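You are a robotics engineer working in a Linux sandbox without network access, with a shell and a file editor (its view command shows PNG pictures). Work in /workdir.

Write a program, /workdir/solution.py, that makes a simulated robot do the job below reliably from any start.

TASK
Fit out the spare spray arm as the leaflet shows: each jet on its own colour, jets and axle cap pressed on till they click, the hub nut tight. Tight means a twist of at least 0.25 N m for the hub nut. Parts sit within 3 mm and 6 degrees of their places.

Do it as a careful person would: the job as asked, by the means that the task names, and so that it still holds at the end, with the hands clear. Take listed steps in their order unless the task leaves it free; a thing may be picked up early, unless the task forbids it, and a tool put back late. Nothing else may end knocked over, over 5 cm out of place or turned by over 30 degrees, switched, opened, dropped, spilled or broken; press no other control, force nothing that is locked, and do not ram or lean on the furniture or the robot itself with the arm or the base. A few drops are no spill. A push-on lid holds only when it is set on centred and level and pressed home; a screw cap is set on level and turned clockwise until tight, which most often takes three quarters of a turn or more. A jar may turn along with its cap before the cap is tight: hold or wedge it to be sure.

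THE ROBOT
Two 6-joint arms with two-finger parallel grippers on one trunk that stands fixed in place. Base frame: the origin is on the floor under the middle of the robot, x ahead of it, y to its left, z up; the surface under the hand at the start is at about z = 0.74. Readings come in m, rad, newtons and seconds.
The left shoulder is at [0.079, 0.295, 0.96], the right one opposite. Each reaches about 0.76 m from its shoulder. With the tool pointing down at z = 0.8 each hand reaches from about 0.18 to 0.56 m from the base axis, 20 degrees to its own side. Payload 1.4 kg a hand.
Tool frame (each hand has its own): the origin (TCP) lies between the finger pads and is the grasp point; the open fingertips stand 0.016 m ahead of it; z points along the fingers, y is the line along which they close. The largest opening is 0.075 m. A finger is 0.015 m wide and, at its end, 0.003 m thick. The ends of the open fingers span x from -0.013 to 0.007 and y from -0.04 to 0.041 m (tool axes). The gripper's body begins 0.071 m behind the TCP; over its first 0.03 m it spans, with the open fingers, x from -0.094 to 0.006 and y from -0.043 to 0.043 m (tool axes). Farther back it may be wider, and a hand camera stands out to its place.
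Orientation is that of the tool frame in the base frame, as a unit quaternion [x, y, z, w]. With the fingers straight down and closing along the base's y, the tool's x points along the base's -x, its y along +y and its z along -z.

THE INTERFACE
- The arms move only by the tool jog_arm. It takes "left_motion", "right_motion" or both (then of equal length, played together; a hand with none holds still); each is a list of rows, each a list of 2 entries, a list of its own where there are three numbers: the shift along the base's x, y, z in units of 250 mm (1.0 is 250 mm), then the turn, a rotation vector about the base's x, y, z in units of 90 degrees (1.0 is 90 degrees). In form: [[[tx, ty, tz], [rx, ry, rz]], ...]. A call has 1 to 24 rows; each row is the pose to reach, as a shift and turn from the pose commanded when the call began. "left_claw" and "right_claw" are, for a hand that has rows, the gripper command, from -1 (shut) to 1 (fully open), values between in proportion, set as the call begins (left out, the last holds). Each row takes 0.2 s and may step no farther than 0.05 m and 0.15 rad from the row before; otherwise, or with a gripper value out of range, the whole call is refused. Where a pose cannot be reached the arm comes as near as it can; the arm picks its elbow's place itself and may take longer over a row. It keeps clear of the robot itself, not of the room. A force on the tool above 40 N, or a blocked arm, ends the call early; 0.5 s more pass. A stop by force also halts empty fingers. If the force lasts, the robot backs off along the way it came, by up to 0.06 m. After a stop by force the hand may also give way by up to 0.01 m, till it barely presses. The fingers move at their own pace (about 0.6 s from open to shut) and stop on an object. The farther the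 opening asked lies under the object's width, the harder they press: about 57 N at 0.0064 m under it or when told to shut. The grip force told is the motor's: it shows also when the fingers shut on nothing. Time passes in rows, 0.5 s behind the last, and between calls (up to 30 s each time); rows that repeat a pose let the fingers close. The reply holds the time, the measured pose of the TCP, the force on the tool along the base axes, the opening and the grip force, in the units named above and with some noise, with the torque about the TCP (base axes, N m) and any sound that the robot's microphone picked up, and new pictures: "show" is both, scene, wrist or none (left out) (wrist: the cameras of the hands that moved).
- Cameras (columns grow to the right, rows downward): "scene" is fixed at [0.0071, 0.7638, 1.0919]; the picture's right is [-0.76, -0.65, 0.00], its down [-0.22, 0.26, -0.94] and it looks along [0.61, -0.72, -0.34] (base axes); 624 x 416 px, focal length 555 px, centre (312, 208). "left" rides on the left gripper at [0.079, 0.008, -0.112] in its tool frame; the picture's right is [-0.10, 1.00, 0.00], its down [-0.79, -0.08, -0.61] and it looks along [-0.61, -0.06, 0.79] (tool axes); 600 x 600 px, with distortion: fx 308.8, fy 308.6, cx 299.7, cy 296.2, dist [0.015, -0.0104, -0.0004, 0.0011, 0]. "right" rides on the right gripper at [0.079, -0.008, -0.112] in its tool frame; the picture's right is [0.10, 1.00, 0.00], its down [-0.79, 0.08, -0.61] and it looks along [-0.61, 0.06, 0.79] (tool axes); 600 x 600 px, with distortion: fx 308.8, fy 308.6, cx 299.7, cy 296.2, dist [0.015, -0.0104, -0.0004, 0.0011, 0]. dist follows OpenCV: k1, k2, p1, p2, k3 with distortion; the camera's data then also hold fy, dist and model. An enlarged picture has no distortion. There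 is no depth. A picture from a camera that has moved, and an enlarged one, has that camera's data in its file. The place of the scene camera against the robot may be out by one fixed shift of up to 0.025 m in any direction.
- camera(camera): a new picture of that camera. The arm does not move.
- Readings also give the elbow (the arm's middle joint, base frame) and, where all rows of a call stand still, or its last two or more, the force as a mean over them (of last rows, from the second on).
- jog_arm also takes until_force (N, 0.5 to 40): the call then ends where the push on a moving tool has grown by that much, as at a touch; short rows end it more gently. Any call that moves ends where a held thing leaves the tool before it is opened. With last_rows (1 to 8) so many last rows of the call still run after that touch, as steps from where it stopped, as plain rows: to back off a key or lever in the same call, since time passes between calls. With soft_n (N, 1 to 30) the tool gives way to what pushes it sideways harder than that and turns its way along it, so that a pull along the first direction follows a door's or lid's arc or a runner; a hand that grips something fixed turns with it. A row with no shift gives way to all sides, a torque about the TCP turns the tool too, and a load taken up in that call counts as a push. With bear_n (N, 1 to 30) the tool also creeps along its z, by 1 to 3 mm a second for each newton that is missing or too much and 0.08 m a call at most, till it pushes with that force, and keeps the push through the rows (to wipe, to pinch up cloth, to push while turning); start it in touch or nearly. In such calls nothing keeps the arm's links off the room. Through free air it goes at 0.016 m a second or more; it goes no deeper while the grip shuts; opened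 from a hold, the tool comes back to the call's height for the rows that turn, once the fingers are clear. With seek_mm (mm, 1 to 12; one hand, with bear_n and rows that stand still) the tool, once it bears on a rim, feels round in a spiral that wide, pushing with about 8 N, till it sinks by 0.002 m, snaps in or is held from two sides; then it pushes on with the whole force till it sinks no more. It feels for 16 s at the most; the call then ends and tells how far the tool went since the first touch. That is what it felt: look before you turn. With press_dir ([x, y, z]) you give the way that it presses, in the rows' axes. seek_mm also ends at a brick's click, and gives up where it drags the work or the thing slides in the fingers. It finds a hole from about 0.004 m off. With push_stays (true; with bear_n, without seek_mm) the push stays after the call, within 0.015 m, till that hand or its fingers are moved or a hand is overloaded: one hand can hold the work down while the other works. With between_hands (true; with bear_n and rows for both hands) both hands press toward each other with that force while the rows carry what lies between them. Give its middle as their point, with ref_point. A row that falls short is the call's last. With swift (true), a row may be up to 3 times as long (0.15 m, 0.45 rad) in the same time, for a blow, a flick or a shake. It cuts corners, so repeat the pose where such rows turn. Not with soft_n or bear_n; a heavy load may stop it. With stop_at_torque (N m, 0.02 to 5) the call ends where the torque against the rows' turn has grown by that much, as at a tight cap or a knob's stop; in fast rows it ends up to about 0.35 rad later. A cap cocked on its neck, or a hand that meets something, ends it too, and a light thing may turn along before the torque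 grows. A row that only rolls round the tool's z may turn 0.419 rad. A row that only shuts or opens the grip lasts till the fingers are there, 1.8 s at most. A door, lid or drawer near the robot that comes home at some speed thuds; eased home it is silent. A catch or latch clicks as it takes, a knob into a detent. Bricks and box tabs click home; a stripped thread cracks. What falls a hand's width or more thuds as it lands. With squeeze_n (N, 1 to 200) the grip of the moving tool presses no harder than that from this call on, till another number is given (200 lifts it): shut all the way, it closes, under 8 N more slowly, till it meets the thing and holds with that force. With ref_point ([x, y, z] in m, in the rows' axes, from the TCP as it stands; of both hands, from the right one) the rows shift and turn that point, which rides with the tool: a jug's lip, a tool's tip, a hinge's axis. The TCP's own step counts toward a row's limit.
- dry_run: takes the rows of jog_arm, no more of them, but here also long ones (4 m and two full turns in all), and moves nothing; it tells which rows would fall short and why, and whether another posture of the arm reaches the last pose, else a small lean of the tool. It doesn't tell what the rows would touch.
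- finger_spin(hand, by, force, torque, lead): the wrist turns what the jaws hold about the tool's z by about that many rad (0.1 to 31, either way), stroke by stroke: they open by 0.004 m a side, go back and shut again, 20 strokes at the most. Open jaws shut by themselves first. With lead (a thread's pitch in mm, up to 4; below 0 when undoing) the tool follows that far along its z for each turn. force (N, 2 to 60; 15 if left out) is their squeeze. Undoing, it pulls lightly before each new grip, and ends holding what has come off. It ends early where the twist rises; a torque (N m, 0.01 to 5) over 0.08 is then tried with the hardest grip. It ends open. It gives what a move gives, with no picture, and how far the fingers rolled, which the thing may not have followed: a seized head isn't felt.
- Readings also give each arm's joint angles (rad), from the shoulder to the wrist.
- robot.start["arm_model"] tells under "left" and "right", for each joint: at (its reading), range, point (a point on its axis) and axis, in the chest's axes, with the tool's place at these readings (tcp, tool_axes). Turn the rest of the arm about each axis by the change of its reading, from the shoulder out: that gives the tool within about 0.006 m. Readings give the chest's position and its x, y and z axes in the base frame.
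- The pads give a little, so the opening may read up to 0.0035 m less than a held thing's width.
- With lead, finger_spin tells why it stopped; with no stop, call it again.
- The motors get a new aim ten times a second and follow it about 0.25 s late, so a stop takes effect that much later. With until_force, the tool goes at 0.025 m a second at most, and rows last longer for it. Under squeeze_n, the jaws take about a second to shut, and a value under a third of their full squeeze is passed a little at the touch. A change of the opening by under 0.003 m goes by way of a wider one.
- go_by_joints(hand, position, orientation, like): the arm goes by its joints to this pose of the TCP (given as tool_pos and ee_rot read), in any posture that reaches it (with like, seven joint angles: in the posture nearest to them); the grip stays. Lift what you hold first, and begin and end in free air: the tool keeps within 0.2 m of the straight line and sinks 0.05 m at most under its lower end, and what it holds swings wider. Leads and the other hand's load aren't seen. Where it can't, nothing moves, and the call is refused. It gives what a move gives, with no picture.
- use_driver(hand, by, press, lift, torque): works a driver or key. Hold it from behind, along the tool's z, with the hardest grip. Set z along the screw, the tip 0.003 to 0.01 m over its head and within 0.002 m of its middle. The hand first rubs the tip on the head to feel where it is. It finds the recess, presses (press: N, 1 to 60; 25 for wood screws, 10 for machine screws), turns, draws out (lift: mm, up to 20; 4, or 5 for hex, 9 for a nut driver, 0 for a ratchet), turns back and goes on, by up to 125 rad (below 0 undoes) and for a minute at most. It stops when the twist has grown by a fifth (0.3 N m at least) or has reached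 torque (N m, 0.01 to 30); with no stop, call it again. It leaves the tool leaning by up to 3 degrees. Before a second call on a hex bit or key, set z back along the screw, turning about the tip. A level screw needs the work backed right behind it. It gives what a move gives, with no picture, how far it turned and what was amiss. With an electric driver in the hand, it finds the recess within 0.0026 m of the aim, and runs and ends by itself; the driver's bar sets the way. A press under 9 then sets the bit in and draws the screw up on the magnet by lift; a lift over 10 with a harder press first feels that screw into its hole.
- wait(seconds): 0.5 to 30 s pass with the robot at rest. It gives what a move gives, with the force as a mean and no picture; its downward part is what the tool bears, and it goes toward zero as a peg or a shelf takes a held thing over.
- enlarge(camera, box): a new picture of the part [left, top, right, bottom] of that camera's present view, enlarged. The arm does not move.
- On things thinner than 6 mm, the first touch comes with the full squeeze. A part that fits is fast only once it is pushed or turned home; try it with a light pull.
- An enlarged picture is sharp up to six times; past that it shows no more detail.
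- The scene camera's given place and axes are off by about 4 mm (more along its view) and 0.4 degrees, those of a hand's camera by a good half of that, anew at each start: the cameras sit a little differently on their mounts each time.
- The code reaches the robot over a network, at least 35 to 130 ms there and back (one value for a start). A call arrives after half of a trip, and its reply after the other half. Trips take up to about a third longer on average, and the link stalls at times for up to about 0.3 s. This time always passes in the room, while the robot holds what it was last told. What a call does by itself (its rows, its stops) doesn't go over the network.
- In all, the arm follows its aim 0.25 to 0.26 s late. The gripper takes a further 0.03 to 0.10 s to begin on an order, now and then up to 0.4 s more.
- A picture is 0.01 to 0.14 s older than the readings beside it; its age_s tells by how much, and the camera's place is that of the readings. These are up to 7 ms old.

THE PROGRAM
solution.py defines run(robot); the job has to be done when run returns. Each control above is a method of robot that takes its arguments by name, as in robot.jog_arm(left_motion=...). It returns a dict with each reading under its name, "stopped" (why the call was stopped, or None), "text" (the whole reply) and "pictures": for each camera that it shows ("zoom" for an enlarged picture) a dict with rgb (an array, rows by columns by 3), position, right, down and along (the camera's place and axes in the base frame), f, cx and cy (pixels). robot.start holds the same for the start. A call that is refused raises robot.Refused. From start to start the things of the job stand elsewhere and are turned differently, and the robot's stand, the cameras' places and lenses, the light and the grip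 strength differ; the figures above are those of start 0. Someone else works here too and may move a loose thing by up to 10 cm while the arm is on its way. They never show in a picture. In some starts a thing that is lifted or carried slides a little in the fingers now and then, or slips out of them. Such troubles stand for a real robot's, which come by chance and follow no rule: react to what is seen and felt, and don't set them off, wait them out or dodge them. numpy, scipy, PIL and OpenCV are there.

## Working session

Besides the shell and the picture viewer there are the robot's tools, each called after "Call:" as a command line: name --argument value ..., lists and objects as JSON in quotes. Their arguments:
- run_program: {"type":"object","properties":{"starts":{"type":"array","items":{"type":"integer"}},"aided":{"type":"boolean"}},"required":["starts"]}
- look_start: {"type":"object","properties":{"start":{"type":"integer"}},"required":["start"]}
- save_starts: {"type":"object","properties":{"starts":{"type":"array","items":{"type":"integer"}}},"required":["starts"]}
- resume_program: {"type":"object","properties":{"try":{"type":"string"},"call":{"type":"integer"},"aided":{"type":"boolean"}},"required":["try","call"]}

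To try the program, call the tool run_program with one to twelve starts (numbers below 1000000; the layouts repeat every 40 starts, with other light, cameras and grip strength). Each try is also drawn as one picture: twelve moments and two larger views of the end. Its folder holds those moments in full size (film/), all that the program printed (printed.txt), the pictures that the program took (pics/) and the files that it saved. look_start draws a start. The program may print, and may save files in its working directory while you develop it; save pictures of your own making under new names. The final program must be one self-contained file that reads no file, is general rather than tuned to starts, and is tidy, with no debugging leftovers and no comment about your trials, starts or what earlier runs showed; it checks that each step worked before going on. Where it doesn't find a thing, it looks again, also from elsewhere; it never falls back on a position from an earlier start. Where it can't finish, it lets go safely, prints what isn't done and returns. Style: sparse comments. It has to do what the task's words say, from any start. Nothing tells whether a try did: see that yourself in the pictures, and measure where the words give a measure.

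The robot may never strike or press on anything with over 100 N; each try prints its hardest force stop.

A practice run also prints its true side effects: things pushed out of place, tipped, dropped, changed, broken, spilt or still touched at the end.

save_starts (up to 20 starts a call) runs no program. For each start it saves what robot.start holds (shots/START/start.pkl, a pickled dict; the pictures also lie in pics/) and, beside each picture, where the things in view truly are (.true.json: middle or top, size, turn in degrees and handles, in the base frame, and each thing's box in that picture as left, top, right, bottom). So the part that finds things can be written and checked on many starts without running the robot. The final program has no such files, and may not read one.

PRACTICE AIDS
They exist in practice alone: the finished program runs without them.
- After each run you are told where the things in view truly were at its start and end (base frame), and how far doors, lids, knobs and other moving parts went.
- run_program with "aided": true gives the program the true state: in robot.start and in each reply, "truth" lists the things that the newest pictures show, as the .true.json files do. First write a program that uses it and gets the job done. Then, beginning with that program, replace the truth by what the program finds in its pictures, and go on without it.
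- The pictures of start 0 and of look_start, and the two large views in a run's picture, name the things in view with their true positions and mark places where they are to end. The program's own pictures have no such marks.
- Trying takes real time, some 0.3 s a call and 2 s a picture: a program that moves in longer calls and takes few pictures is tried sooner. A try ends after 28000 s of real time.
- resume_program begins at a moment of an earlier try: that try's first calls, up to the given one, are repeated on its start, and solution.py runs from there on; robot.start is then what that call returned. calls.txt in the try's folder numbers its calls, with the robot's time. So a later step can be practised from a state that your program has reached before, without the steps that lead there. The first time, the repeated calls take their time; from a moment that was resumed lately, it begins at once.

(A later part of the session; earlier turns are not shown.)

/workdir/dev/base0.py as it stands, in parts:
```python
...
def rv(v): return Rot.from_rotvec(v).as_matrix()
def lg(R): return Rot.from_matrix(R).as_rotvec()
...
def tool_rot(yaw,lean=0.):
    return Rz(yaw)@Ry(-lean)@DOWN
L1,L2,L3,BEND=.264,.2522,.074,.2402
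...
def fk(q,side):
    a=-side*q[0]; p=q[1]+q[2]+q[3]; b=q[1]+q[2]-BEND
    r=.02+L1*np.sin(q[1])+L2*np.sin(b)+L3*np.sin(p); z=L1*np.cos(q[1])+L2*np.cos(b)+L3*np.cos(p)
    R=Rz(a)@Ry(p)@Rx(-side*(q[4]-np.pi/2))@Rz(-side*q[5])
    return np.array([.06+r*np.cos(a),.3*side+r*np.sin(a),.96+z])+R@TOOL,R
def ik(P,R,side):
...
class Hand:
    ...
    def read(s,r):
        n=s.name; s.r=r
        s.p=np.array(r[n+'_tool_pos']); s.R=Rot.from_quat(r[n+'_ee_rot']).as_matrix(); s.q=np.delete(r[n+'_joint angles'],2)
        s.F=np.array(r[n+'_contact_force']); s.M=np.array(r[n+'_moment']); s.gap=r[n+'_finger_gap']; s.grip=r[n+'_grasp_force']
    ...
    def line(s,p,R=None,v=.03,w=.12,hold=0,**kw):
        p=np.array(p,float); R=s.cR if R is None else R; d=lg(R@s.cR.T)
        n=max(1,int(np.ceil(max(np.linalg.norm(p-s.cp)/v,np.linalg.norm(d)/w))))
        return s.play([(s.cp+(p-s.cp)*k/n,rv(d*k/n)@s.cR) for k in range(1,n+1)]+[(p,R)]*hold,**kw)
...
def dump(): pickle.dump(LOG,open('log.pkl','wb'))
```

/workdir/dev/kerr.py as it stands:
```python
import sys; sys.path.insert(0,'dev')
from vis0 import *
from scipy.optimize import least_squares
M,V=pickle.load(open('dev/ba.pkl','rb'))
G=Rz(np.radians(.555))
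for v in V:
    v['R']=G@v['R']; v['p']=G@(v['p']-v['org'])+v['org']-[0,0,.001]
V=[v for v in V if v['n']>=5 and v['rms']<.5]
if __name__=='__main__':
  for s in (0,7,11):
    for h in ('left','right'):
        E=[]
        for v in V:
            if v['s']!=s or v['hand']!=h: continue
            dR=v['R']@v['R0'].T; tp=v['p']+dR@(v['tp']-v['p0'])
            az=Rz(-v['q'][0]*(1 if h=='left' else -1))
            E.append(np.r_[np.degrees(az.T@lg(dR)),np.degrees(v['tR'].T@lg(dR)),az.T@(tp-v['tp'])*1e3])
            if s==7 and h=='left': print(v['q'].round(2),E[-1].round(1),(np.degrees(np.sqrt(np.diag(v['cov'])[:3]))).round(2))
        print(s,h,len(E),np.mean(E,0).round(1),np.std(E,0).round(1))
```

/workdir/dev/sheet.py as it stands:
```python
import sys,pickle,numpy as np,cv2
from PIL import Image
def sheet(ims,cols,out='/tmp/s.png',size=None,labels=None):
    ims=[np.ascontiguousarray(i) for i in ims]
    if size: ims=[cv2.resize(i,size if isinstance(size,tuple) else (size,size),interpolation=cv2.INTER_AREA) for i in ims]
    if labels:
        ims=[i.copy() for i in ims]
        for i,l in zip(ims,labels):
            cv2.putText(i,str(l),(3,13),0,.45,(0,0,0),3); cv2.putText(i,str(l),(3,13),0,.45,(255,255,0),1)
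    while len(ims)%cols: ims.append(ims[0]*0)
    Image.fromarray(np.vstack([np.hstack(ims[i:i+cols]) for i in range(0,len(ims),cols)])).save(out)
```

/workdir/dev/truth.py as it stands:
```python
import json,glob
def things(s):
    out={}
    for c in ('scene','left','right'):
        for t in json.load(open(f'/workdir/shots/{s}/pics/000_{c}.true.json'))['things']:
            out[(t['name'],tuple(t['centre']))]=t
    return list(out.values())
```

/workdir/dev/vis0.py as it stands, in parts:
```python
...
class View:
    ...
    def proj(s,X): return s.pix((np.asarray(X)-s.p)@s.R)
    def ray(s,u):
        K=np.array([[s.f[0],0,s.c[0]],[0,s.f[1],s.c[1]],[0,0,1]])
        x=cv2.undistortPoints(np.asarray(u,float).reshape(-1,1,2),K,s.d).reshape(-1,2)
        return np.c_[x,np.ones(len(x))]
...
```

```bash
cd /workdir; cat > /tmp/a.py <<'E'
import sys; sys.path.insert(0,'dev')
from kerr import *
def grav(q,side):
    p,R=fk(q,side); a=-side*q[0]; u=np.array([np.cos(a),np.sin(a),0])
    b=q[1]+q[2]-BEND
    r1=L1*np.sin(q[1]); r2=r1+L2*np.sin(b); rg=(p-R@[.044,0,.12]-[.06,.3*side,0])@u-.02
    t4=1.*(rg-r2); t3=1.*(rg-r1)+1.*(r2-r1)*.6; t2=1.*rg+1.*(r1+.6*(r2-r1))+1.3*r1*.5
    return 9.8*np.array([0,t2,t3,t4,0,0])
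names=['dq']*6+['camr']*3+['camt']*3+['baser']*3+['baset']*3+['flex']*6+['gain']*6
def model(x,v):
    sd=1 if v['hand']=='left' else -1
    q=v['q']; p0,R0=fk(q,sd)
    Rc=R0.T@v['R0']; pc=R0.T@(v['p0']-p0)
    p,R=fk(q+x[:6]+x[18:24]*grav(q,sd)+x[24:30]*(q-[.3,.5,1.6,.8,1.57,0]),sd)
    p=p+R@(pc+x[9:12]); R=R@rv(x[6:9])@Rc
    B=rv(x[12:15]); return B@(p-v['org'])+v['org']+x[15:18],B@R
for label,sig in (('dq',dict(dq=.05)),('dq+cam',dict(dq=.05,camr=.004,camt=.003,baset=.001)),('+base t',dict(dq=.05,camr=.004,camt=.003,baset=.03)),('+tool',dict(dq=.05,camr=.05,camt=.02,baset=.001)),('+baset+flex',dict(dq=.05,camr=.004,camt=.003,baset=.03,flex=.01)),('all',dict(dq=.05,camr=.05,camt=.02,baset=.03,baser=.02,flex=.01)),('all+gain',dict(dq=.05,camr=.05,camt=.02,baset=.03,baser=.02,flex=.01,gain=.03))):
  print(label)
  S=np.array([sig.get(n,0) for n in names]); fr=S>0
  for s in (0,7,11):
    for h in ('left','right'):
        W=[v for v in V if v['s']==s and v['hand']==h]
        Wt=[np.linalg.cholesky(np.linalg.inv(v['cov']*4+np.diag([.001]*3+[.0003]*3)**2)).T for v in W]
        def err(z):
            x=np.zeros(30); x[fr]=z*S[fr]; o=[]
            for v in W:
                p,R=model(x,v); o.append(np.r_[lg(R@v['R'].T),p-v['p']])
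            return np.array(o)
        r=least_squares(lambda z:np.r_[np.concatenate([w@e for w,e in zip(Wt,err(z))]),z],np.zeros(fr.sum()),loss='soft_l1',f_scale=2,max_nfev=15)
        e=err(r.x); x=np.zeros(30); x[fr]=r.x*S[fr]
        print(' ',s,h[0],round(r.cost),(1.48*np.median(np.abs(e),0)*([57.3]*3+[1e3]*3)).round(2),' '.join('%.0f'%k for k in x[fr]*1e3) if label in('dq+cam','+base t','+baset+flex','all') else '')
E
python3 /tmp/a.py
```

```text
dq
  0 l 259 [0.2  0.44 0.13 0.99 0.82 1.36] 
  0 r 490 [0.18 0.53 0.21 1.75 2.79 1.  ] 
  7 l 409 [0.34 0.52 0.27 1.15 1.85 2.13] 
  7 r 219 [0.23 0.39 0.26 1.74 1.65 1.72] 
  11 l 230 [0.16 0.35 0.14 1.43 0.85 1.58] 
  11 r 1030 [0.23 0.33 0.19 3.58 4.08 2.55] 
dq+cam
  0 l 162 [0.18 0.21 0.13 1.17 0.99 0.8 ] -1 15 -7 7 15 -19 0 0 0 1 0 -4 1 -2 1
  0 r 157 [0.17 0.3  0.21 0.87 0.79 1.11] -5 13 -5 5 -24 19 -2 -0 -0 3 1 -8 2 -3 0
  7 l 212 [0.29 0.7  0.21 2.56 0.51 1.12] -3 10 4 33 -16 -10 1 -0 -0 -1 2 -3 10 2 1
  7 r 119 [0.22 0.42 0.22 1.19 1.12 1.12] 3 12 1 -4 3 -66 1 -1 -0 2 -0 -4 2 1 1
  11 l 120 [0.2  0.64 0.14 1.51 0.61 0.64] -22 15 -2 4 -37 58 2 -1 -1 -0 1 -6 1 3 1
  11 r 173 [0.15 0.37 0.18 1.26 0.72 0.71] 18 3 21 61 40 -21 3 -5 -1 -1 1 0 21 2 -1
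+base t
  0 l 157 [0.17 0.23 0.13 1.22 1.03 0.76] -0 16 -5 5 15 -18 1 0 0 1 0 -3 1 -2 3
  0 r 151 [0.17 0.31 0.21 0.78 0.74 1.06] -4 13 -4 5 -25 20 -1 -1 -0 3 1 -8 3 -3 0
  7 l 193 [0.28 0.77 0.21 3.11 0.44 1.09] -2 11 7 30 -17 -9 1 -0 -0 -1 1 -3 10 2 2
  7 r 114 [0.21 0.45 0.22 1.56 1.07 1.17] 4 12 6 -7 3 -65 1 -1 -0 2 -0 -3 3 1 3
  11 l 114 [0.19 0.66 0.14 1.59 0.48 0.71] -20 16 1 0 -38 60 1 -1 -1 -0 1 -6 2 4 2
  11 r 132 [0.15 0.37 0.18 1.3  0.74 0.72] 17 2 18 64 40 -22 3 -5 -0 -1 1 -1 21 2 -3
+tool
  0 l 161 [0.18 0.22 0.13 1.17 0.98 0.79] 
  0 r 154 [0.16 0.29 0.21 0.86 0.77 1.13] 
  7 l 212 [0.29 0.7  0.21 2.53 0.52 1.13] 
  7 r 117 [0.23 0.42 0.22 1.18 1.13 1.11] 
  11 l 117 [0.2  0.65 0.14 1.57 0.6  0.64] 
  11 r 171 [0.15 0.36 0.18 1.34 0.71 0.72] 
+baset+flex
  0 l 139 [0.17 0.24 0.13 1.04 0.73 0.83] 0 -11 5 8 16 -18 0 1 0 2 1 -1 2 -3 -0 -0 1 -2 13 0 0
  0 r 149 [0.15 0.29 0.21 0.77 0.71 1.03] -4 -0 1 8 -24 20 -2 -0 -0 3 1 -8 3 -3 -2 0 1 -1 3 0 0
  7 l 181 [0.28 0.77 0.21 2.61 0.53 1.18] -3 -5 1 31 -17 -10 1 1 -0 -0 1 -1 11 2 2 -0 1 2 5 0 0
  7 r 107 [0.18 0.39 0.22 1.31 0.96 1.01] 3 -2 -1 -5 3 -66 1 -1 -0 2 -0 -3 3 2 1 0 1 2 3 0 0
  11 l 93 [0.17 0.42 0.13 1.11 0.28 0.79] -21 8 -27 -4 -38 58 0 0 -1 -0 1 -5 2 3 3 -0 0 9 1 0 0
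  11 r 106 [0.14 0.34 0.16 1.29 0.66 0.58] 16 -9 -2 61 40 -24 4 -4 -0 -1 1 2 21 3 -0 -0 1 6 9 0 0
all
  0 l 133 [0.15 0.21 0.11 1.05 0.82 0.74] 1 -7 8 8 13 4 0 2 20 1 3 -1 2 -4 -0 3 -2 1 0 1 -2 12 0 0
  0 r 142 [0.15 0.3  0.22 1.02 0.61 1.12] -4 -4 7 10 -27 8 -2 -1 13 3 2 -8 -3 -1 0 4 -3 -4 0 1 -2 3 0 0
  7 l 87 [0.19 0.26 0.18 0.61 0.61 0.81] -4 13 -2 33 -23 -3 4 0 4 -0 3 -2 6 -22 -1 13 3 5 0 1 2 4 0 0
  7 r 96 [0.19 0.29 0.19 1.05 0.98 1.13] 3 5 -0 -4 -1 -33 2 0 -32 2 -4 -3 -2 -8 1 4 1 2 -0 0 2 1 0 0
  11 l 71 [0.18 0.35 0.13 1.18 0.55 0.72] -20 3 -9 -1 -45 29 -1 0 -31 -0 -3 -5 4 -10 2 4 5 1 0 1 5 3 0 0
  11 r 90 [0.15 0.25 0.14 1.06 0.63 0.76] 12 -6 5 64 36 -7 5 -2 -18 -1 -1 2 -2 -7 3 21 3 0 -0 1 3 10 0 0
all+gain
  0 l 116 [0.09 0.18 0.11 1.12 0.8  0.69] 
  0 r 124 [0.1  0.24 0.14 0.79 0.8  0.76] 
  7 l 70 [0.1  0.21 0.14 0.83 0.59 0.44] 
  7 r 83 [0.15 0.28 0.21 1.22 0.96 1.2 ] 
  11 l 52 [0.12 0.27 0.11 1.03 0.32 0.52] 
  11 r 68 [0.08 0.16 0.13 0.87 0.57 0.61] 
```

```bash
cd /workdir
python3 -c "
import sys; sys.path.insert(0,'dev')
from sheet import *
L=pickle.load(open('runs/004_start0/log.pkl','rb'))
im=L[0]['pic']['rgb']
c=cv2.resize(im[235:385,130:470],None,fx=4,fy=4,interpolation=cv2.INTER_CUBIC)
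c=(255*(c/255.)**.6).astype(np.uint8)
for x in range(140,470,20): cv2.putText(c,str(x),((x-130)*4-12,12),0,.4,(255,0,0)); cv2.line(c,((x-130)*4+2,14),((x-130)*4+2,24),(255,0,0))
for y in range(240,385,20): cv2.putText(c,str(y),(660,(y-235)*4+6),0,.4,(255,0,0))
sheet([c],1)"
```

```text
(no output)
```

View /tmp/s.png

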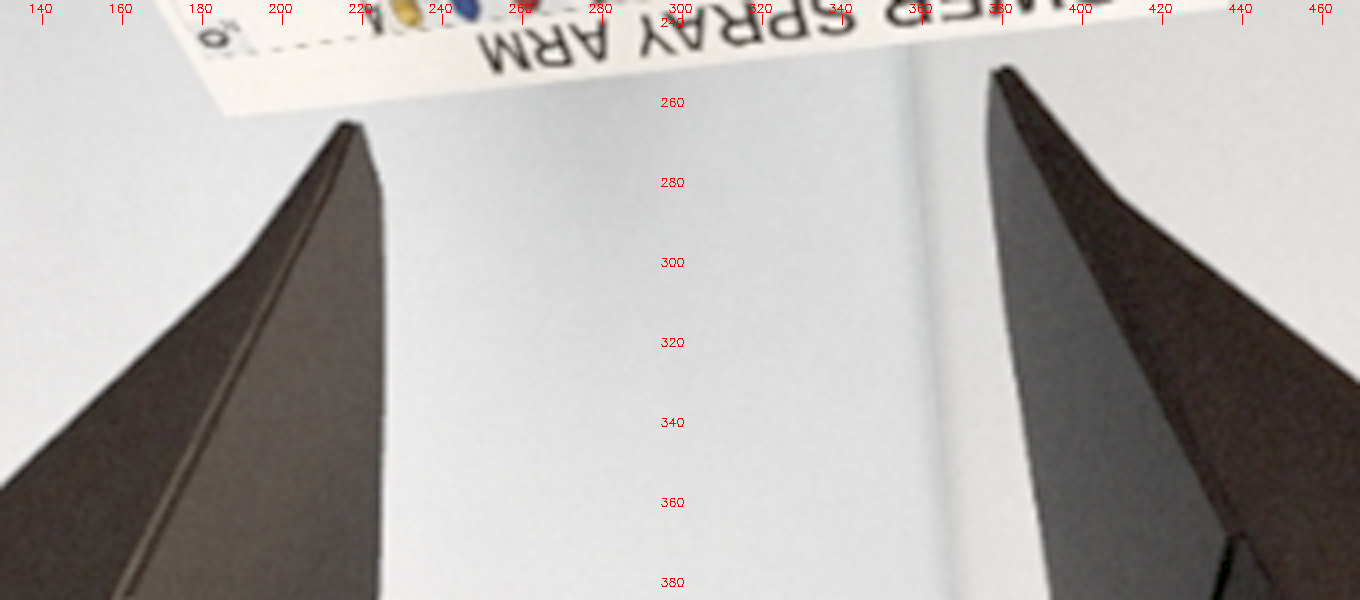

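```bash
cd /workdir; cat > dev/fing.py <<'E'
import sys; sys.path.insert(0,'dev')
from vis0 import *
from scipy.optimize import least_squares
from scipy.ndimage import gaussian_filter1d
def toolview(pic,p,R):
    v=View(pic); v.p=R.T@(v.p-p); v.R=R.T@v.R; return v
l=pickle.load(open('runs/004_start0/log.pkl','rb'))[0]
v=toolview(l['pic'],l['p'],l['R'])
def onp(u,ax,val):
    d=v.ray(u)@v.R.T; return (v.p+d*((val-v.p[ax])/d[:,ax])[:,None])*1e3
print(onp([(225,380),(225.5,282),(220,265.5),(190,322),(160,384)],1,-.0375)); print(onp([(391.5,380),(376,270),(377.5,252.5),(437,368)],1,.0375))
print(onp([(214.5,265),(190,300),(130,356)],0,.003));print(onp([(383,251),(409.5,283),(469,329)],0,.003))
V=[]
for s in range(40):
    d=pickle.load(open(f'shots/{s}/start.pkl','rb'))
    for h in ('left','right'):
        w=toolview(d['pictures'][h],np.array(d[h+'_tool_pos']),Rot.from_quat(d[h+'_ee_rot']).as_matrix()); w.gap=d[h+'_finger_gap']; w.h=h; V.append(w)
for h in ('left','right'):
    P=np.array([w.p for w in V if w.h==h]); Q=Rot.from_matrix([w.R for w in V if w.h==h]); print(h,P.mean(0)*1e3,P.std(0)*1e3,Q.mean().as_matrix().round(5),Q.mean().as_rotvec(),np.std(Q.as_rotvec(),0))
print([ (w.gap) for w in V][:20], set((tuple(w.f),tuple(w.c),tuple(w.d)) for w in V))
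E
python3 dev/fing.py
```

```text
[[-31.1058 -37.5    -25.2797]
 [ -3.2336 -37.5     11.8272]
 [  6.7287 -37.5     11.1492]
 [ 11.707  -37.5    -33.2915]
 [ 13.5715 -37.5    -60.1738]]
[[-40.8615  37.5    -23.4843]
 [ -9.5651  37.5     20.866 ]
 [  1.1475  37.5     20.0134]
 [ 10.0501  37.5    -57.8577]]
[[  3.     -42.7527  18.3629]
 [  3.     -47.3302  -8.9531]
 [  3.     -60.269  -38.9882]]
[[  3.      39.5618  17.8455]
 [  3.      44.4828  -9.2628]
 [  3.      56.0658 -37.326 ]]
left [  79.5058    7.8525 -111.5106] [0.3597 0.4142 0.1713] [[-0.0973 -0.7871 -0.6091]
 [ 0.9953 -0.077  -0.0594]
 [-0.0001 -0.612   0.7908]] [-0.4965 -0.5472  1.6014] [0.0015 0.0015 0.0011]
right [  79.5407   -7.7007 -111.3539] [0.317  0.3947 0.1479] [[ 0.0976 -0.7869 -0.6093]
 [ 0.9952  0.0771  0.0599]
 [-0.0001 -0.6122  0.7907]] [-0.5338 -0.4838  1.4154] [0.0013 0.0016 0.0013]
[0.0749, 0.0749, 0.075, 0.075, 0.075, 0.075, 0.075, 0.075, 0.075, 0.075, 0.075, 0.075, 0.0749, 0.0749, 0.075, 0.075, 0.0749, 0.0749, 0.075, 0.075] {((np.float64(308.8), np.float64(308.6)), (np.float64(299.7), np.float64(296.2)), (np.float64(0.015), np.float64(-0.0104), np.float64(-0.0004), np.float64(0.0011), np.float64(0.0)))}
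```

```bash
cd /workdir; cat >> dev/fing.py <<'E'
v.gap=.0749; v.h='left'; V.insert(0,v)
F=np.array([(-36,0,-24),(-6.4,0,16),(3.9,0,16),(3.9,3,16),(7,6,-14),(10,16,-44.5)])/1e3
N=[14,5,2,10,12]
def model(F,gap):
    P=[];T=[]
    for sg in (1,-1):
        G=F*[1,sg,1]+[0,sg*gap/2,0]
        for a,b,n in zip(G[:-1],G[1:],N):
            t=np.linspace(.12,.88,n) if n>2 else np.array([.4,.6]); P.append(a+t[:,None]*(b-a)); T.append(np.tile((b-a)*sg,(n,1)))
    return np.vstack(P),np.vstack(T)
def prof(w,F,reach):
    P,T=model(F,w.gap); u=w.proj(P-w.t); t=w.proj(P-w.t+T*.01)-u; n=np.c_[t[:,1],-t[:,0]]; n/=np.linalg.norm(n,axis=1)[:,None]
    s=np.arange(-reach-2,reach+2.01,.5); g=(u[:,None]+s[None,:,None]*n[:,None]).astype(np.float32)
    c=cv2.remap(w.rgb.astype(np.float32),g[...,0],g[...,1],cv2.INTER_LINEAR); d=gaussian_filter1d(c,1.5,axis=1,order=1)*2
    m=np.linalg.norm(d,axis=2)*np.where(d[...,0]>0,1,.5)
    return P,u,n,s,m
for w in V:
    w.t=np.zeros(3); P,u,n,s,m=prof(w,F,18); J=np.array([((w.proj(P-e*1e-4)-u)*n).sum(1)/1e-4 for e in np.eye(3)])
    g=np.stack(np.meshgrid(*[np.arange(-6,6.1,.5)*1e-3]*3),-1).reshape(-1,3)
    idx=np.clip(np.round((g@J-s[0])*2).astype(int),0,len(s)-1); w.t=g[np.sqrt(np.minimum(m,30))[np.arange(len(P)),idx].sum(1).argmax()]
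F0=F.copy(); S=np.array([(5,.01,.01),(3,.01,.01),(3,.01,.01),(3,1,.01),(1,5,5),(.1,5,.1)])/1e3
for reach in (4,3,2,1.5):
    for w in V:
        P,u,n,s,m=prof(w,F,reach); b=m[:,4:-4].argmax(1)+4; I=np.arange(len(P)); y0,y1,y2=m[I,b-1],m[I,b],m[I,b+1]
        w.ok=(y1>5)&(y1>y0)&(y1>y2); w.u=u+n*(s[b]+np.clip(.25*(y0-y2)/np.minimum(y0-2*y1+y2,-1e-6),-.5,.5))[:,None]; w.n=n
    def res(x):
        G=x[:18].reshape(6,3); P=model(G,.075)[0]; t=x[18:].reshape(-1,3)
        return np.concatenate([((w.proj(P-k)-w.u)*w.n).sum(1)*w.ok/.3 for w,k in zip(V,t)]+[((G-F0)/S).ravel(),t.ravel()/.002,t.mean(0)/.0001])
    r=least_squares(res,np.r_[F.ravel(),np.ravel([w.t for w in V])],loss='soft_l1',x_scale=.001,max_nfev=12)
    F=r.x[:18].reshape(6,3); t=r.x[18:].reshape(-1,3)
    for w,k in zip(V,t): w.t=k
    print(np.median(np.abs(r.fun))*.3,(F*1e3).round(2).tolist(),t.mean(0)*1e3,t.std(0)*1e3)
print((t[:12]*1e3).round(2), np.abs(t).max(0), t[1::2].mean(0), t[2::2].mean(0))
E
python3 dev/fing.py | tail -16
```

```text
0.19432745189610062 [[-37.48, 0.36, -24.0], [-8.04, -0.01, 15.99], [4.26, 0.05, 16.0], [5.57, 2.2, 15.69], [6.23, 6.69, -12.67], [6.99, 19.18, -44.44]] [-0.9311  0.0513 -0.0584] [2.0512 1.4062 2.2248]
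0.18974168434833302 [[-38.26, 0.59, -24.0], [-8.41, 0.02, 15.99], [4.17, 0.0, 16.0], [5.56, 2.23, 15.96], [6.08, 6.8, -12.3], [6.42, 19.83, -44.46]] [-0.889   0.0513  0.0112] [2.0525 1.4056 2.2373]
0.1870660332177605 [[-37.36, 0.97, -24.0], [-5.92, 0.03, 15.99], [6.96, -0.04, 16.0], [8.14, 2.29, 15.99], [8.33, 7.03, -11.66], [8.71, 20.29, -44.51]] [1.7566 0.052  0.1079] [2.0616 1.4062 2.2459]
0.183884766199677 [[-39.01, 0.86, -24.0], [-7.94, -0.02, 16.0], [5.15, -0.17, 16.0], [6.36, 2.17, 16.0], [6.52, 6.92, -11.55], [6.87, 20.27, -44.5]] [-0.2342  0.0509  0.4572] [2.0527 1.4052 2.2279]
[[ 0.8   1.46  1.25]
 [ 0.89  0.88  0.56]
 [ 2.19  1.21 -3.88]
 [-0.49  0.93 -0.3 ]
 [ 2.63 -1.91 -4.6 ]
 [-2.1  -1.06  5.05]
 [-1.7   0.91  2.75]
 [ 0.74  0.08  1.24]
 [ 0.76  0.23  2.65]
 [ 1.38  1.76 -1.55]
 [ 3.62  0.82 -4.77]
 [-0.08 -0.44  0.72]] [0.0046 0.0032 0.0066] [ 0.0001 -0.0002  0.0006] [-0.0005  0.0003  0.0003]
```

```bash
cd /workdir
cat > dev/e3.py <<'E'
def run(robot):
    t0=time.time(); rng=np.random.default_rng(1)
    L=Hand(robot,'left'); Rr=Hand(robot,'right')
    D=np.radians; out=[]
    Rr.line([.35,-.35,.9],tool_rot(0,0)); L.line([.35,.35,.9],tool_rot(0,0))
    for H in (L,Rr):
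        def rec(tag): out.append((H.name,tag,H.r['clock'],ik(H.cp,H.cR,H.side),ik(H.p,H.R,H.side),H.q,H.F,H.M))
        rec('s')
        for P,lean in (([.45,.25*H.side,.83],0),([.62,.3*H.side,.85],30)):
            H.line(P,tool_rot(0,D(lean))); rec('big')
            for k in range(3): H.read(robot.wait(seconds=1)); rec('wait')
            q0=ik(H.cp,H.cR,H.side)
            for a in list(range(1,9))+list(range(7,-9,-1))+list(range(-7,1)):
                H.line(*fk(q0+a*.002*np.array([1,-1,1,1,1,1]),H.side)); rec('ramp')
            for k in range(20):
                q=q0+rng.normal(size=6)*.015
                H.line(*fk(q,H.side),v=.004 if k%2 else .03); rec('slow' if k%2 else 'fast')
    pickle.dump(out,open('j.pkl','wb')); print(time.time()-t0)
E
cat dev/base0.py dev/e3.py > solution.py
```

```text
(no output)
```

Call:
run_program --starts '[0,3]'

```text
start 0: the program ran to its end; ended at 220 s after 226 calls; force stops 0; side effects: none; picture: runs/006_start0/film.png
truly, at the start (base frame, m): spare spray arm middle [0.515, -0.021, 0.766], turned -90.0 degrees; hub seal middle [0.454, 0.278, 0.755], turned -90.0 degrees; bearing bush middle [0.445, 0.418, 0.746], turned 110.0 degrees; thrust washer middle [0.529, -0.318, 0.754], turned -90.0 degrees; spray disc middle [0.473, -0.385, 0.751], turned 158.0 degrees; red spray jet middle [0.349, 0.441, 0.748], turned -112.0 degrees; blue spray jet middle [0.373, 0.116, 0.748], turned -106.0 degrees; yellow spray jet middle [0.555, -0.371, 0.752], turned -134.0 degrees; blue spray jet middle [0.689, 0.201, 0.748], turned 95.0 degrees; yellow spray jet middle [0.611, 0.461, 0.748], turned -176.0 degrees; blue spray jet middle [0.559, -0.452, 0.748], turned 83.0 degrees; red spray jet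 middle [0.597, 0.416, 0.748], turned 123.0 degrees; hub nut middle [0.316, 0.276, 0.748], turned -131.0 degrees; axle cap middle [0.717, -0.402, 0.748], turned 147.0 degrees; grey narrow tray middle [0.489, 0.314, 0.747], turned -90.0 degrees; green glass cloth middle [0.476, 0.531, 0.764], its own corners [[0.521, 0.575, 0.743], [0.487, 0.47, 0.741], [0.533, 0.487, 0.773], [0.449, 0.642, 0.741]], 20% lying open
truly, at the end (base frame, m): spare spray arm middle [0.515, -0.021, 0.766], turned -90.0 degrees; hub seal middle [0.454, 0.278, 0.755], turned -90.0 degrees; bearing bush middle [0.445, 0.418, 0.746], turned 110.0 degrees; thrust washer middle [0.529, -0.318, 0.754], turned -90.0 degrees; spray disc middle [0.473, -0.385, 0.751], turned 158.0 degrees; red spray jet middle [0.349, 0.441, 0.748], turned -112.0 degrees; blue spray jet middle [0.373, 0.116, 0.748], turned -106.0 degrees; yellow spray jet middle [0.555, -0.371, 0.752], turned -134.0 degrees; blue spray jet middle [0.689, 0.201, 0.748], turned 95.0 degrees; yellow spray jet middle [0.611, 0.461, 0.748], turned -176.0 degrees; red spray jet middle [0.597, 0.416, 0.748], turned 123.0 degrees; hub nut middle [0.316, 0.276, 0.748], turned -131.0 degrees; axle cap middle [0.717, -0.402, 0.748], turned 147.0 degrees; beige narrow tray middle [0.489, -0.356, 0.747], turned -90.0 degrees; grey narrow tray middle [0.489, 0.314, 0.747], turned -90.0 degrees; red tea towel middle [0.509, -0.549, 0.76], its own corners [[0.392, -0.554, 0.741], [0.483, -0.588, 0.741], [0.637, -0.497, 0.741], [0.544, -0.579, 0.774]], 17% lying open
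233.44584894180298

start 3: the program ran to its end; ended at 223 s after 226 calls; force stops 0; side effects: none; picture: runs/006_start3/film.png
truly, at the start (base frame, m): spare spray arm middle [0.515, -0.021, 0.766], turned -90.0 degrees; hub seal middle [0.454, 0.278, 0.755], turned -90.0 degrees; bearing bush middle [0.581, 0.34, 0.75], turned -44.0 degrees; thrust washer middle [0.529, -0.318, 0.754], turned -90.0 degrees; spray disc middle [0.708, -0.432, 0.747], turned -170.0 degrees; red spray jet middle [0.383, 0.383, 0.752], turned -131.0 degrees; blue spray jet middle [0.415, 0.209, 0.748], turned -111.0 degrees; yellow spray jet middle [0.442, -0.258, 0.748], turned -138.0 degrees; blue spray jet middle [0.728, 0.39, 0.748], turned 171.0 degrees; yellow spray jet middle [0.368, 0.279, 0.752], turned -41.0 degrees; blue spray jet middle [0.351, -0.299, 0.752], turned -152.0 degrees; red spray jet middle [0.603, 0.181, 0.748], turned -87.0 degrees; hub nut middle [0.672, 0.278, 0.748], turned -90.0 degrees; axle cap middle [0.569, -0.355, 0.752], turned -70.0 degrees; grey narrow tray middle [0.489, 0.314, 0.747], turned -90.0 degrees; beige narrow tray middle [0.489, -0.356, 0.747], turned -90.0 degrees
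truly, at the end (base frame, m): spare spray arm middle [0.515, -0.021, 0.766], turned -90.0 degrees; hub seal middle [0.454, 0.278, 0.755], turned -90.0 degrees; bearing bush middle [0.581, 0.34, 0.75], turned -44.0 degrees; thrust washer middle [0.529, -0.318, 0.754], turned -90.0 degrees; spray disc middle [0.708, -0.432, 0.747], turned -170.0 degrees; red spray jet middle [0.383, 0.383, 0.752], turned -131.0 degrees; blue spray jet middle [0.415, 0.209, 0.748], turned -111.0 degrees; yellow spray jet middle [0.442, -0.258, 0.748], turned -138.0 degrees; blue spray jet middle [0.728, 0.39, 0.748], turned 171.0 degrees; yellow spray jet middle [0.368, 0.279, 0.752], turned -41.0 degrees; red spray jet middle [0.603, 0.181, 0.748], turned -87.0 degrees; hub nut middle [0.672, 0.278, 0.748], turned -90.0 degrees; axle cap middle [0.569, -0.355, 0.752], turned -70.0 degrees; beige narrow tray middle [0.489, -0.356, 0.747], turned -90.0 degrees; grey narrow tray middle [0.489, 0.314, 0.747], turned -90.0 degrees; red tea towel middle [0.509, -0.549, 0.76], its own corners [[0.392, -0.554, 0.741], [0.483, -0.588, 0.741], [0.637, -0.497, 0.741], [0.544, -0.579, 0.774]], 17% lying open
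231.81787180900574
```

```bash
cd /workdir; cat > /tmp/a.py <<'E'
import pickle,numpy as np,cv2
np.set_printoptions(precision=1,suppress=True,linewidth=200)
im=np.full((900,1500,3),255,np.uint8)
for si,s in enumerate((0,3)):
    o=pickle.load(open(f'runs/006_start{s}/j.pkl','rb'))
    if s==0:
        for r in o[1:37]: print(r[1],(r[3]-o[1][3])[0].round(4)*1e3,(r[5]-r[3])*1e3)
    for i in range(1,len(o)):
        r=o[i]
        if r[1] in('s','wait','big'): continue
        for j in range(6):
            x=(r[3][j]-o[i-1][5][j])*1e3; y=(r[5][j]-r[3][j])*1e3
            c={'ramp':(0,0,255),'slow':(0,160,0),'fast':(255,0,0)}[r[1]]
            row=si*2+(r[0]=='right')
            cv2.circle(im,(int(125+250*j+np.clip(x,-30,30)*4),int(112+225*row-y*9)),2,c,-1)
for j in range(6): cv2.line(im,(125+250*j,0),(125+250*j,900),(200,200,200))
for j in range(4): cv2.line(im,(0,112+225*j),(1500,112+225*j),(200,200,200))
cv2.imwrite('/tmp/s.png',im)
E
python3 /tmp/a.py
```

```text
big 0.0 [ 2.3 -7.   3.5 -1.   2.2 -2.7]
wait 0.0 [ 2.3 -7.   3.5 -1.   0.2 -2.7]
wait 0.0 [ 2.3 -5.   3.5 -1.   0.2 -2.7]
wait 0.0 [ 2.3 -5.   3.5 -1.   0.2 -2.7]
ramp 2.0 [ 0.3 -3.   1.5 -3.  -1.8 -4.7]
ramp 4.0 [ 1.3 -3.   1.5 -5.   1.2  1.3]
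ramp 6.0 [-0.7 -2.  10.5 -7.  -2.8 -1.7]
ramp 8.0 [-3.7 -0.   8.5 -7.  -4.8 -3.7]
ramp 10.0 [-2.7  2.  -0.5  2.  -2.8 -4.7]
ramp 12.0 [-0.7  4.  -2.5 -0.  -4.8 -4.7]
ramp 14.0 [-2.7  4.  -1.5 -2.  -6.8 -6.7]
ramp 16.0 [ 0.3  2.   0.5 -3.  -1.8 -6.7]
ramp 14.0 [ 0.3 -0.   2.5 -1.   0.2 -2.7]
ramp 12.0 [ 0.3 -0.   2.5  1.   2.2 -0.7]
ramp 10.0 [ 2.3 -0.  -0.5  2.   2.2 -0.7]
ramp 8.0 [ 3.3 -0.  -0.5  4.   6.2  1.3]
ramp 6.0 [ 1.3 -2.   6.5 -1.   4.2  3.3]
ramp 4.0 [ 3.3  3.  -1.5  1.   6.2  5.3]
ramp 2.0 [ 3.3  1.  -1.5  3.   8.2  5.3]
ramp 0.0 [ 0.3 -0.   0.5  5.   2.2  5.3]
ramp -2.0 [ 0.3  3.  -6.5  7.   4.2  7.3]
ramp -4.0 [-0.7 -0.   0.5 -0.   4.2  2.3]
ramp -6.0 [ 1.3 -1.  -0.5  4.   6.2  3.3]
ramp -8.0 [ 1.3  1.  -5.5  6.  10.2  3.3]
ramp -10.0 [-1.7  2.  -8.5  8.   3.2  5.3]
ramp -12.0 [ 0.3  4.  -8.5 10.   5.2  7.3]
ramp -14.0 [ 0.3 -0.   2.5  1.   7.2  2.3]
ramp -16.0 [ 2.3 -0.  -0.5  3.   9.2  4.3]
ramp -14.0 [ 0.3 -0.   0.5  1.   7.2  0.3]
ramp -12.0 [ 0.3 -0.   2.5 -1.   5.2  0.3]
ramp -10.0 [ 0.3  2.   1.5 -3.   3.2 -1.7]
ramp -8.0 [-0.7  1.   4.5 -5.   1.2 -3.7]
ramp -6.0 [-0.7  1.   2.5 -7.  -0.8 -5.7]
ramp -4.0 [-0.7  1.  -4.5  2.   0.2 -0.7]
ramp -2.0 [-0.7  3.   0.5 -0.  -1.8 -2.7]
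ramp 0.0 [-2.7 -0.   7.5 -4.  -3.8 -4.7]
```

View /tmp/s.png

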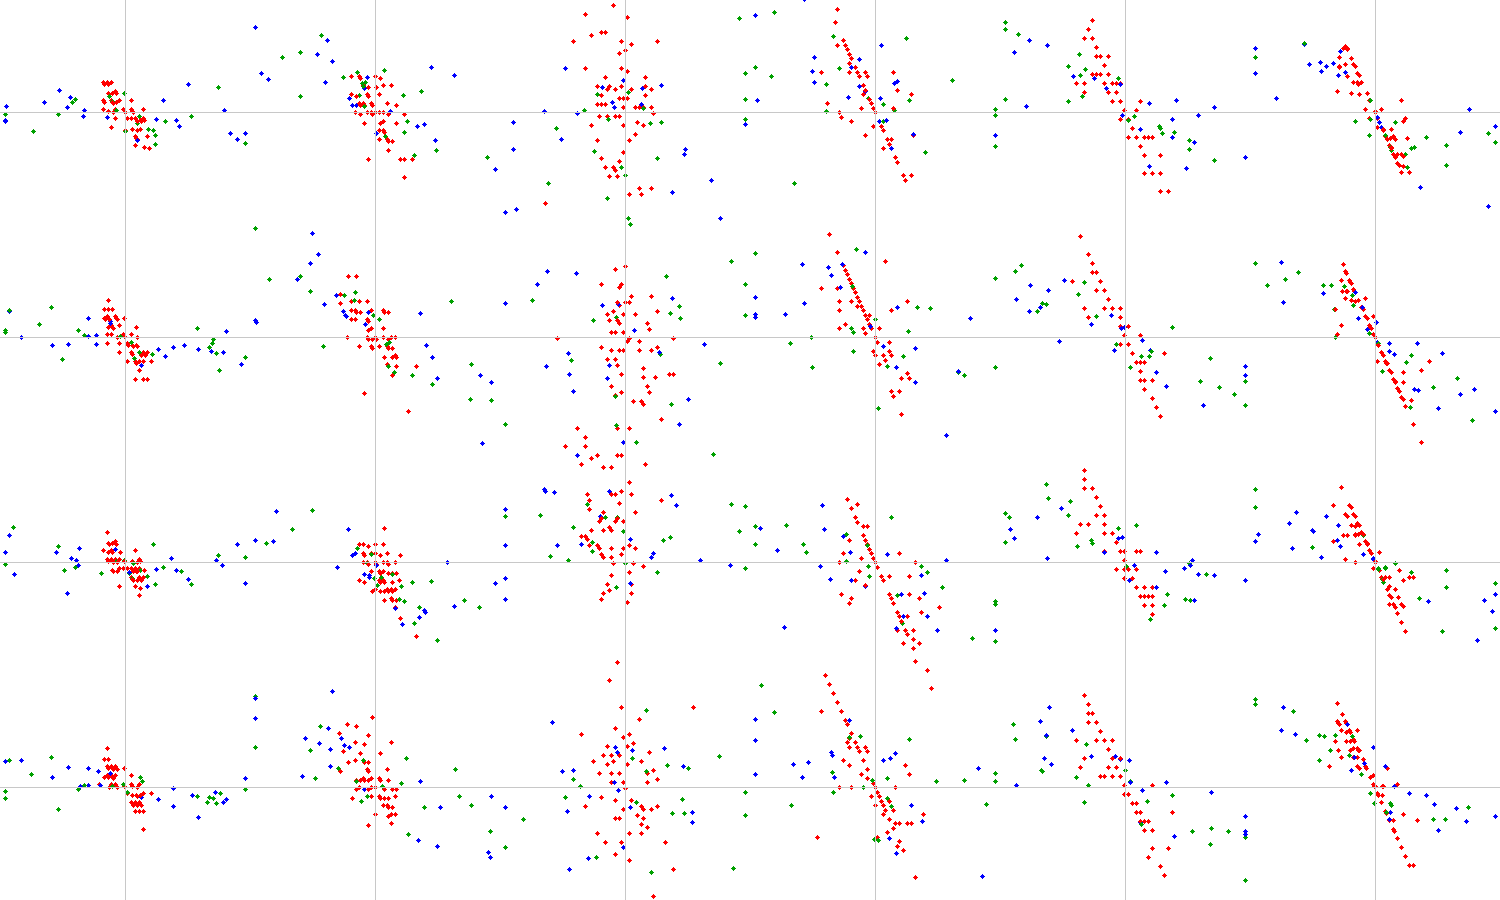

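```bash
cd /workdir
cat > dev/prof.py <<'E'
import sys; sys.path.insert(0,'dev')
from kerr import *
from scipy.ndimage import gaussian_filter1d
from sheet import sheet
def calib(h):
    W=[v for v in V if v['s']==0 and v['hand']==h]; sd=1 if h=='left' else -1
    def model(x,q,R0c,p0c):
        p0,R0=fk(q,sd); Rc=R0.T@R0c; pc=R0.T@(p0c-p0); p,R=fk(q+x[:6],sd)
        return p+R@(pc+x[9:12])+x[12:],R@rv(x[6:9])@Rc
    Wt=[np.linalg.cholesky(np.linalg.inv(v['cov']*4+np.diag([.002]*3+[.0007]*3)**2)).T for v in W]
    def res(x):
        o=[x/np.array([.05]*6+[.004]*3+[.003]*3+[.01]*3)]
        for v,w in zip(W,Wt):
            p,R=model(x,v['q'],v['R0'],v['p0']); o.append(w@np.r_[lg(R@v['R'].T),p-v['p']])
        return np.concatenate(o)
    x=least_squares(res,np.zeros(15),x_scale=.01,loss='soft_l1').x
    return lambda l,v:model(x,l['q'],v.R0,v.p0)
C={h:calib(h) for h in ('left','right')}
L=pickle.load(open('runs/004_start0/log.pkl','rb')); L5=pickle.load(open('runs/005_start0/log.pkl','rb'))
items=[('seal',L[10],(.454,.278,.752),[(18.8,0),(20,1.2),(20,4.8),(18.8,6),(13,6),(12,4.8),(12,0)]),
('bush',L[12],(.445,.418,.74),[(22,0),(22,3),(17,3),(17,12),(12,12),(12,0)]),
('nut',L[14],(.316,.276,.74),[(20.8,0),(20.8,16),(19.8,17),(12.8,17),(12,16),(12,0)]),
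('jet',L[16],(.373,.116,.74),[(8,0),(8,9),(6.8,13),(4.8,16),(1.9,16),(1.9,12)]),
('washer',L[22],(.529,-.318,.752),[(13,0),(13,5),(5.3,5),(5.3,0)]),
('disc',L[24],(.473,-.385,.744),[(28,0),(28,8),(20,11.5),(10,13.7),(5.3,14),(5.3,0)]),
('cap',L5[72],(.717,-.402,.74),[(11,0),(11,11),(8.7,15),(0,15)]),
('hub',L5[59],(.515,-.021,.756),[(22,0),(22,3),(11,3),(11,35),(9.8,37.2),(7.8,37.2),(7.8,0)]),
('axle',L5[68],(.515,-.021-.157,.756),[(11,0),(11,2),(4.5,2),(4.5,21),(3.3,22),(3.3,29.5),(2.5,30.5),(0,30.5)]),
('stub',L5[47],(.515,-.021+.195,.756),[(8,0),(8,1.2),(3.8,1.2),(3.8,9),(2.8,10.2),(1.8,10.2),(1.8,5)])]
def edges(P,c,n=48):
    d=np.hypot(*c[:2]); f0=np.arctan2(c[1],c[0]); th=(np.arange(n)+.5)*2*np.pi/n; T=np.diff(P,axis=0); nr,nz=T[:,1],-T[:,0]
    front=np.vstack([np.zeros(n,bool),nr[:,None]*(d*np.cos(th)-P[:-1,:1])+(nz*(c[2]-P[:-1,1]))[:,None]>0,np.zeros(n,bool)])
    E=[]
    for i in range(len(P)):
        sharp=i in(0,len(P)-1) or T[i]@T[i-1]/np.linalg.norm(T[i])/np.linalg.norm(T[i-1])<.75
        for a in th[(front[i]^front[i+1])|(front[i]&sharp)]:
            if P[i,0]>1e-3 and i<len(P)-1: E.append((i,a+f0,0))
    for i in range(len(P)-1):
        if nr[i]>2e-3:
            k=(P[i,0]-nz[i]*(c[2]-P[i,1])/nr[i])/d
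            if abs(k)<1: E+=[(i+t,f0+s*np.arccos(k),1) for s in(1,-1) for t in (.2,.4,.6,.8)]
    E=np.array(E); X=pts(P,E); w=c-X; w/=np.linalg.norm(w,axis=1)[:,None]; Y=X[:,None]+w[:,None]*np.arange(.001,.05,.001)[:,None]
    r=np.hypot(Y[...,0],Y[...,1]); Q=P[P[:,0].argmax():][::-1]; top=np.minimum(*[np.interp(r+e,Q[:,0]+np.arange(len(Q))*1e-7,Q[:,1],left=-1,right=-1) for e in(-3e-4,3e-4)])
    return E[~(Y[...,2]<top-3e-4).any(1)]
def pts(P,E):
    r=np.interp(E[:,0],np.arange(len(P)),P[:,0]); z=np.interp(E[:,0],np.arange(len(P)),P[:,1]); return np.c_[r*np.cos(E[:,1]),r*np.sin(E[:,1]),z]
ims=[]
for name,l,o,P in items:
    v=View(l['pic']); v.p,v.R=C[l['hand']](l,v); P=np.array(P)/1e3; P0=P.copy(); o0=o=np.array(o); f=np.log(v.rgb.astype(np.float32)+12); R=np.zeros(3)
    for it,reach in enumerate((30,8,6,4,3,2)):
        E=edges(P,v.p-o); u=v.proj(pts(P,E)@rv(R).T+o); t=v.proj(pts(P,E+np.c_[E[:,2],1-E[:,2],0*E[:,2]]*.01)@rv(R).T+o)-u; n=np.c_[t[:,1],-t[:,0]]; n/=np.linalg.norm(n,axis=1)[:,None]
        s=np.arange(-reach-2,reach+2.01,.5); g=(u[:,None]+s[None,:,None]*n[:,None]).astype(np.float32)
        m=np.linalg.norm(gaussian_filter1d(cv2.remap(f,g[...,0],g[...,1],cv2.INTER_LINEAR),2 if it else 4,axis=1,order=1)*2,axis=2)
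        if it==0:
            G=np.stack(np.meshgrid(*[np.arange(-21,22)]*2),-1).reshape(-1,2); sh=G[np.sqrt(m)[np.arange(len(u)),np.round((G@n.T-s[0])*2).astype(int)].sum(1).argmax()]
            o=o+v.R@np.r_[sh/v.f*((o-v.p)@v.R[:,2]),0]; continue
        b=m[:,4:-4].argmax(1)+4; I=np.arange(len(u)); y0,y1,y2=m[I,b-1],m[I,b],m[I,b+1]; okk=(y1>.04)&(y1>y0)&(y1>y2); U=u+n*(s[b]+np.clip(.25*(y0-y2)/np.minimum(y0-2*y1+y2,-1e-6),-.5,.5))[:,None]
        def res(x):
            Q=x[6:].reshape(-1,2); dP=np.diff(P0,axis=0); dQ=np.diff(Q,axis=0)
            return np.r_[((v.proj(pts(Q,E)@rv(x[3:6]).T+x[:3])-U)*n).sum(1)*okk/.5,(Q-P0).ravel()/(.001 if it>1 else .0002),dQ[dP==0]/1e-5,(Q[0,1])/1e-5,(Q[:,0].max()-P0[:,0].max())/(1e-3 if name in('hub','axle','stub') else 2e-5),x[3:6]/.003,(x[:3]-o0)/[.003,.003,.0005]]
        x=least_squares(res,np.r_[o,R,P.ravel()],x_scale=.001,loss='soft_l1').x; o,R,P=x[:3],x[3:6],x[6:].reshape(-1,2)
    print(name,((o-o0)*1e3).round(1),np.degrees(R).round(1),(P*1e3).round(1).tolist())
    im=v.rgb.copy()
    for k in v.proj(pts(P,E)@rv(R).T+o): cv2.circle(im,tuple(np.round(k).astype(int)),1,(255,0,255),-1)
    c=u.mean(0); w=int(np.ptp(u,axis=0).max()*1.3); ims.append(cv2.resize(cv2.getRectSubPix(im,(w,w),tuple(c)),(280,280))[::-1,::-1])
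sheet(ims,5)
E
python3 dev/prof.py
```

```text
seal [-0.2  0.8 -0.5] [0.1 0.4 0. ] [[18.9, -0.0], [20.0, 2.2], [20.0, 5.0], [20.0, 5.0], [12.6, 5.0], [11.7, 3.2], [11.7, 0.0]]
bush [-2.6  0.8  2.8] [ 0.1 -0.   0. ] [[22.0, 0.0], [22.0, 1.8], [17.3, 1.8], [17.3, 11.4], [12.3, 11.5], [12.3, 0.0]]
nut [-0.5  0.2  1.3] [ 0.1  0.2 -0. ] [[20.8, 0.0], [20.8, 15.5], [19.8, 15.4], [12.2, 15.4], [12.2, 15.4], [12.2, 0.0]]
jet [-0.5  0.4  0.9] [ 0.3 -0.  -0. ] [[8.0, -0.0], [8.0, 11.1], [6.9, 13.1], [5.1, 16.1], [2.1, 16.1], [2.1, 12.0]]
washer [ 0.8  0.4 -0.7] [-0.   0.2 -0. ] [[13.0, -0.0], [13.0, 4.0], [5.4, 4.0], [5.4, 0.0]]
disc [ 1.1 -0.1  0.3] [-0.   0.7  0. ] [[28.0, 0.0], [28.0, 8.9], [20.0, 11.5], [10.0, 13.7], [5.5, 13.5], [5.5, 0.0]]
cap [ 1.2 -1.4 -3. ] [-0.1  0.  -0. ] [[11.0, -0.0], [11.0, 11.2], [9.1, 15.2], [0.0, 15.2]]
hub [ 2.1 -0.8  0.3] [-0.3  0.  -0. ] [[23.3, -0.0], [23.3, 3.5], [12.1, 3.5], [12.1, 34.4], [8.0, 37.6], [8.0, 37.6], [8.0, 0.0]]
axle [1.5 7.3 0. ] [ 0.2  0.2 -0. ] [[12.2, 0.0], [12.2, 0.0], [4.8, 0.1], [4.9, 20.1], [3.6, 22.6], [3.6, 27.8], [2.6, 28.8], [0.0, 28.8]]
stub [ 2.  -0.8  0.1] [-0.1 -0.8 -0. ] [[8.4, 0.0], [8.4, 0.0], [4.1, 0.1], [4.1, 7.7], [2.9, 9.0], [1.9, 9.0], [1.9, 5.0]]
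```

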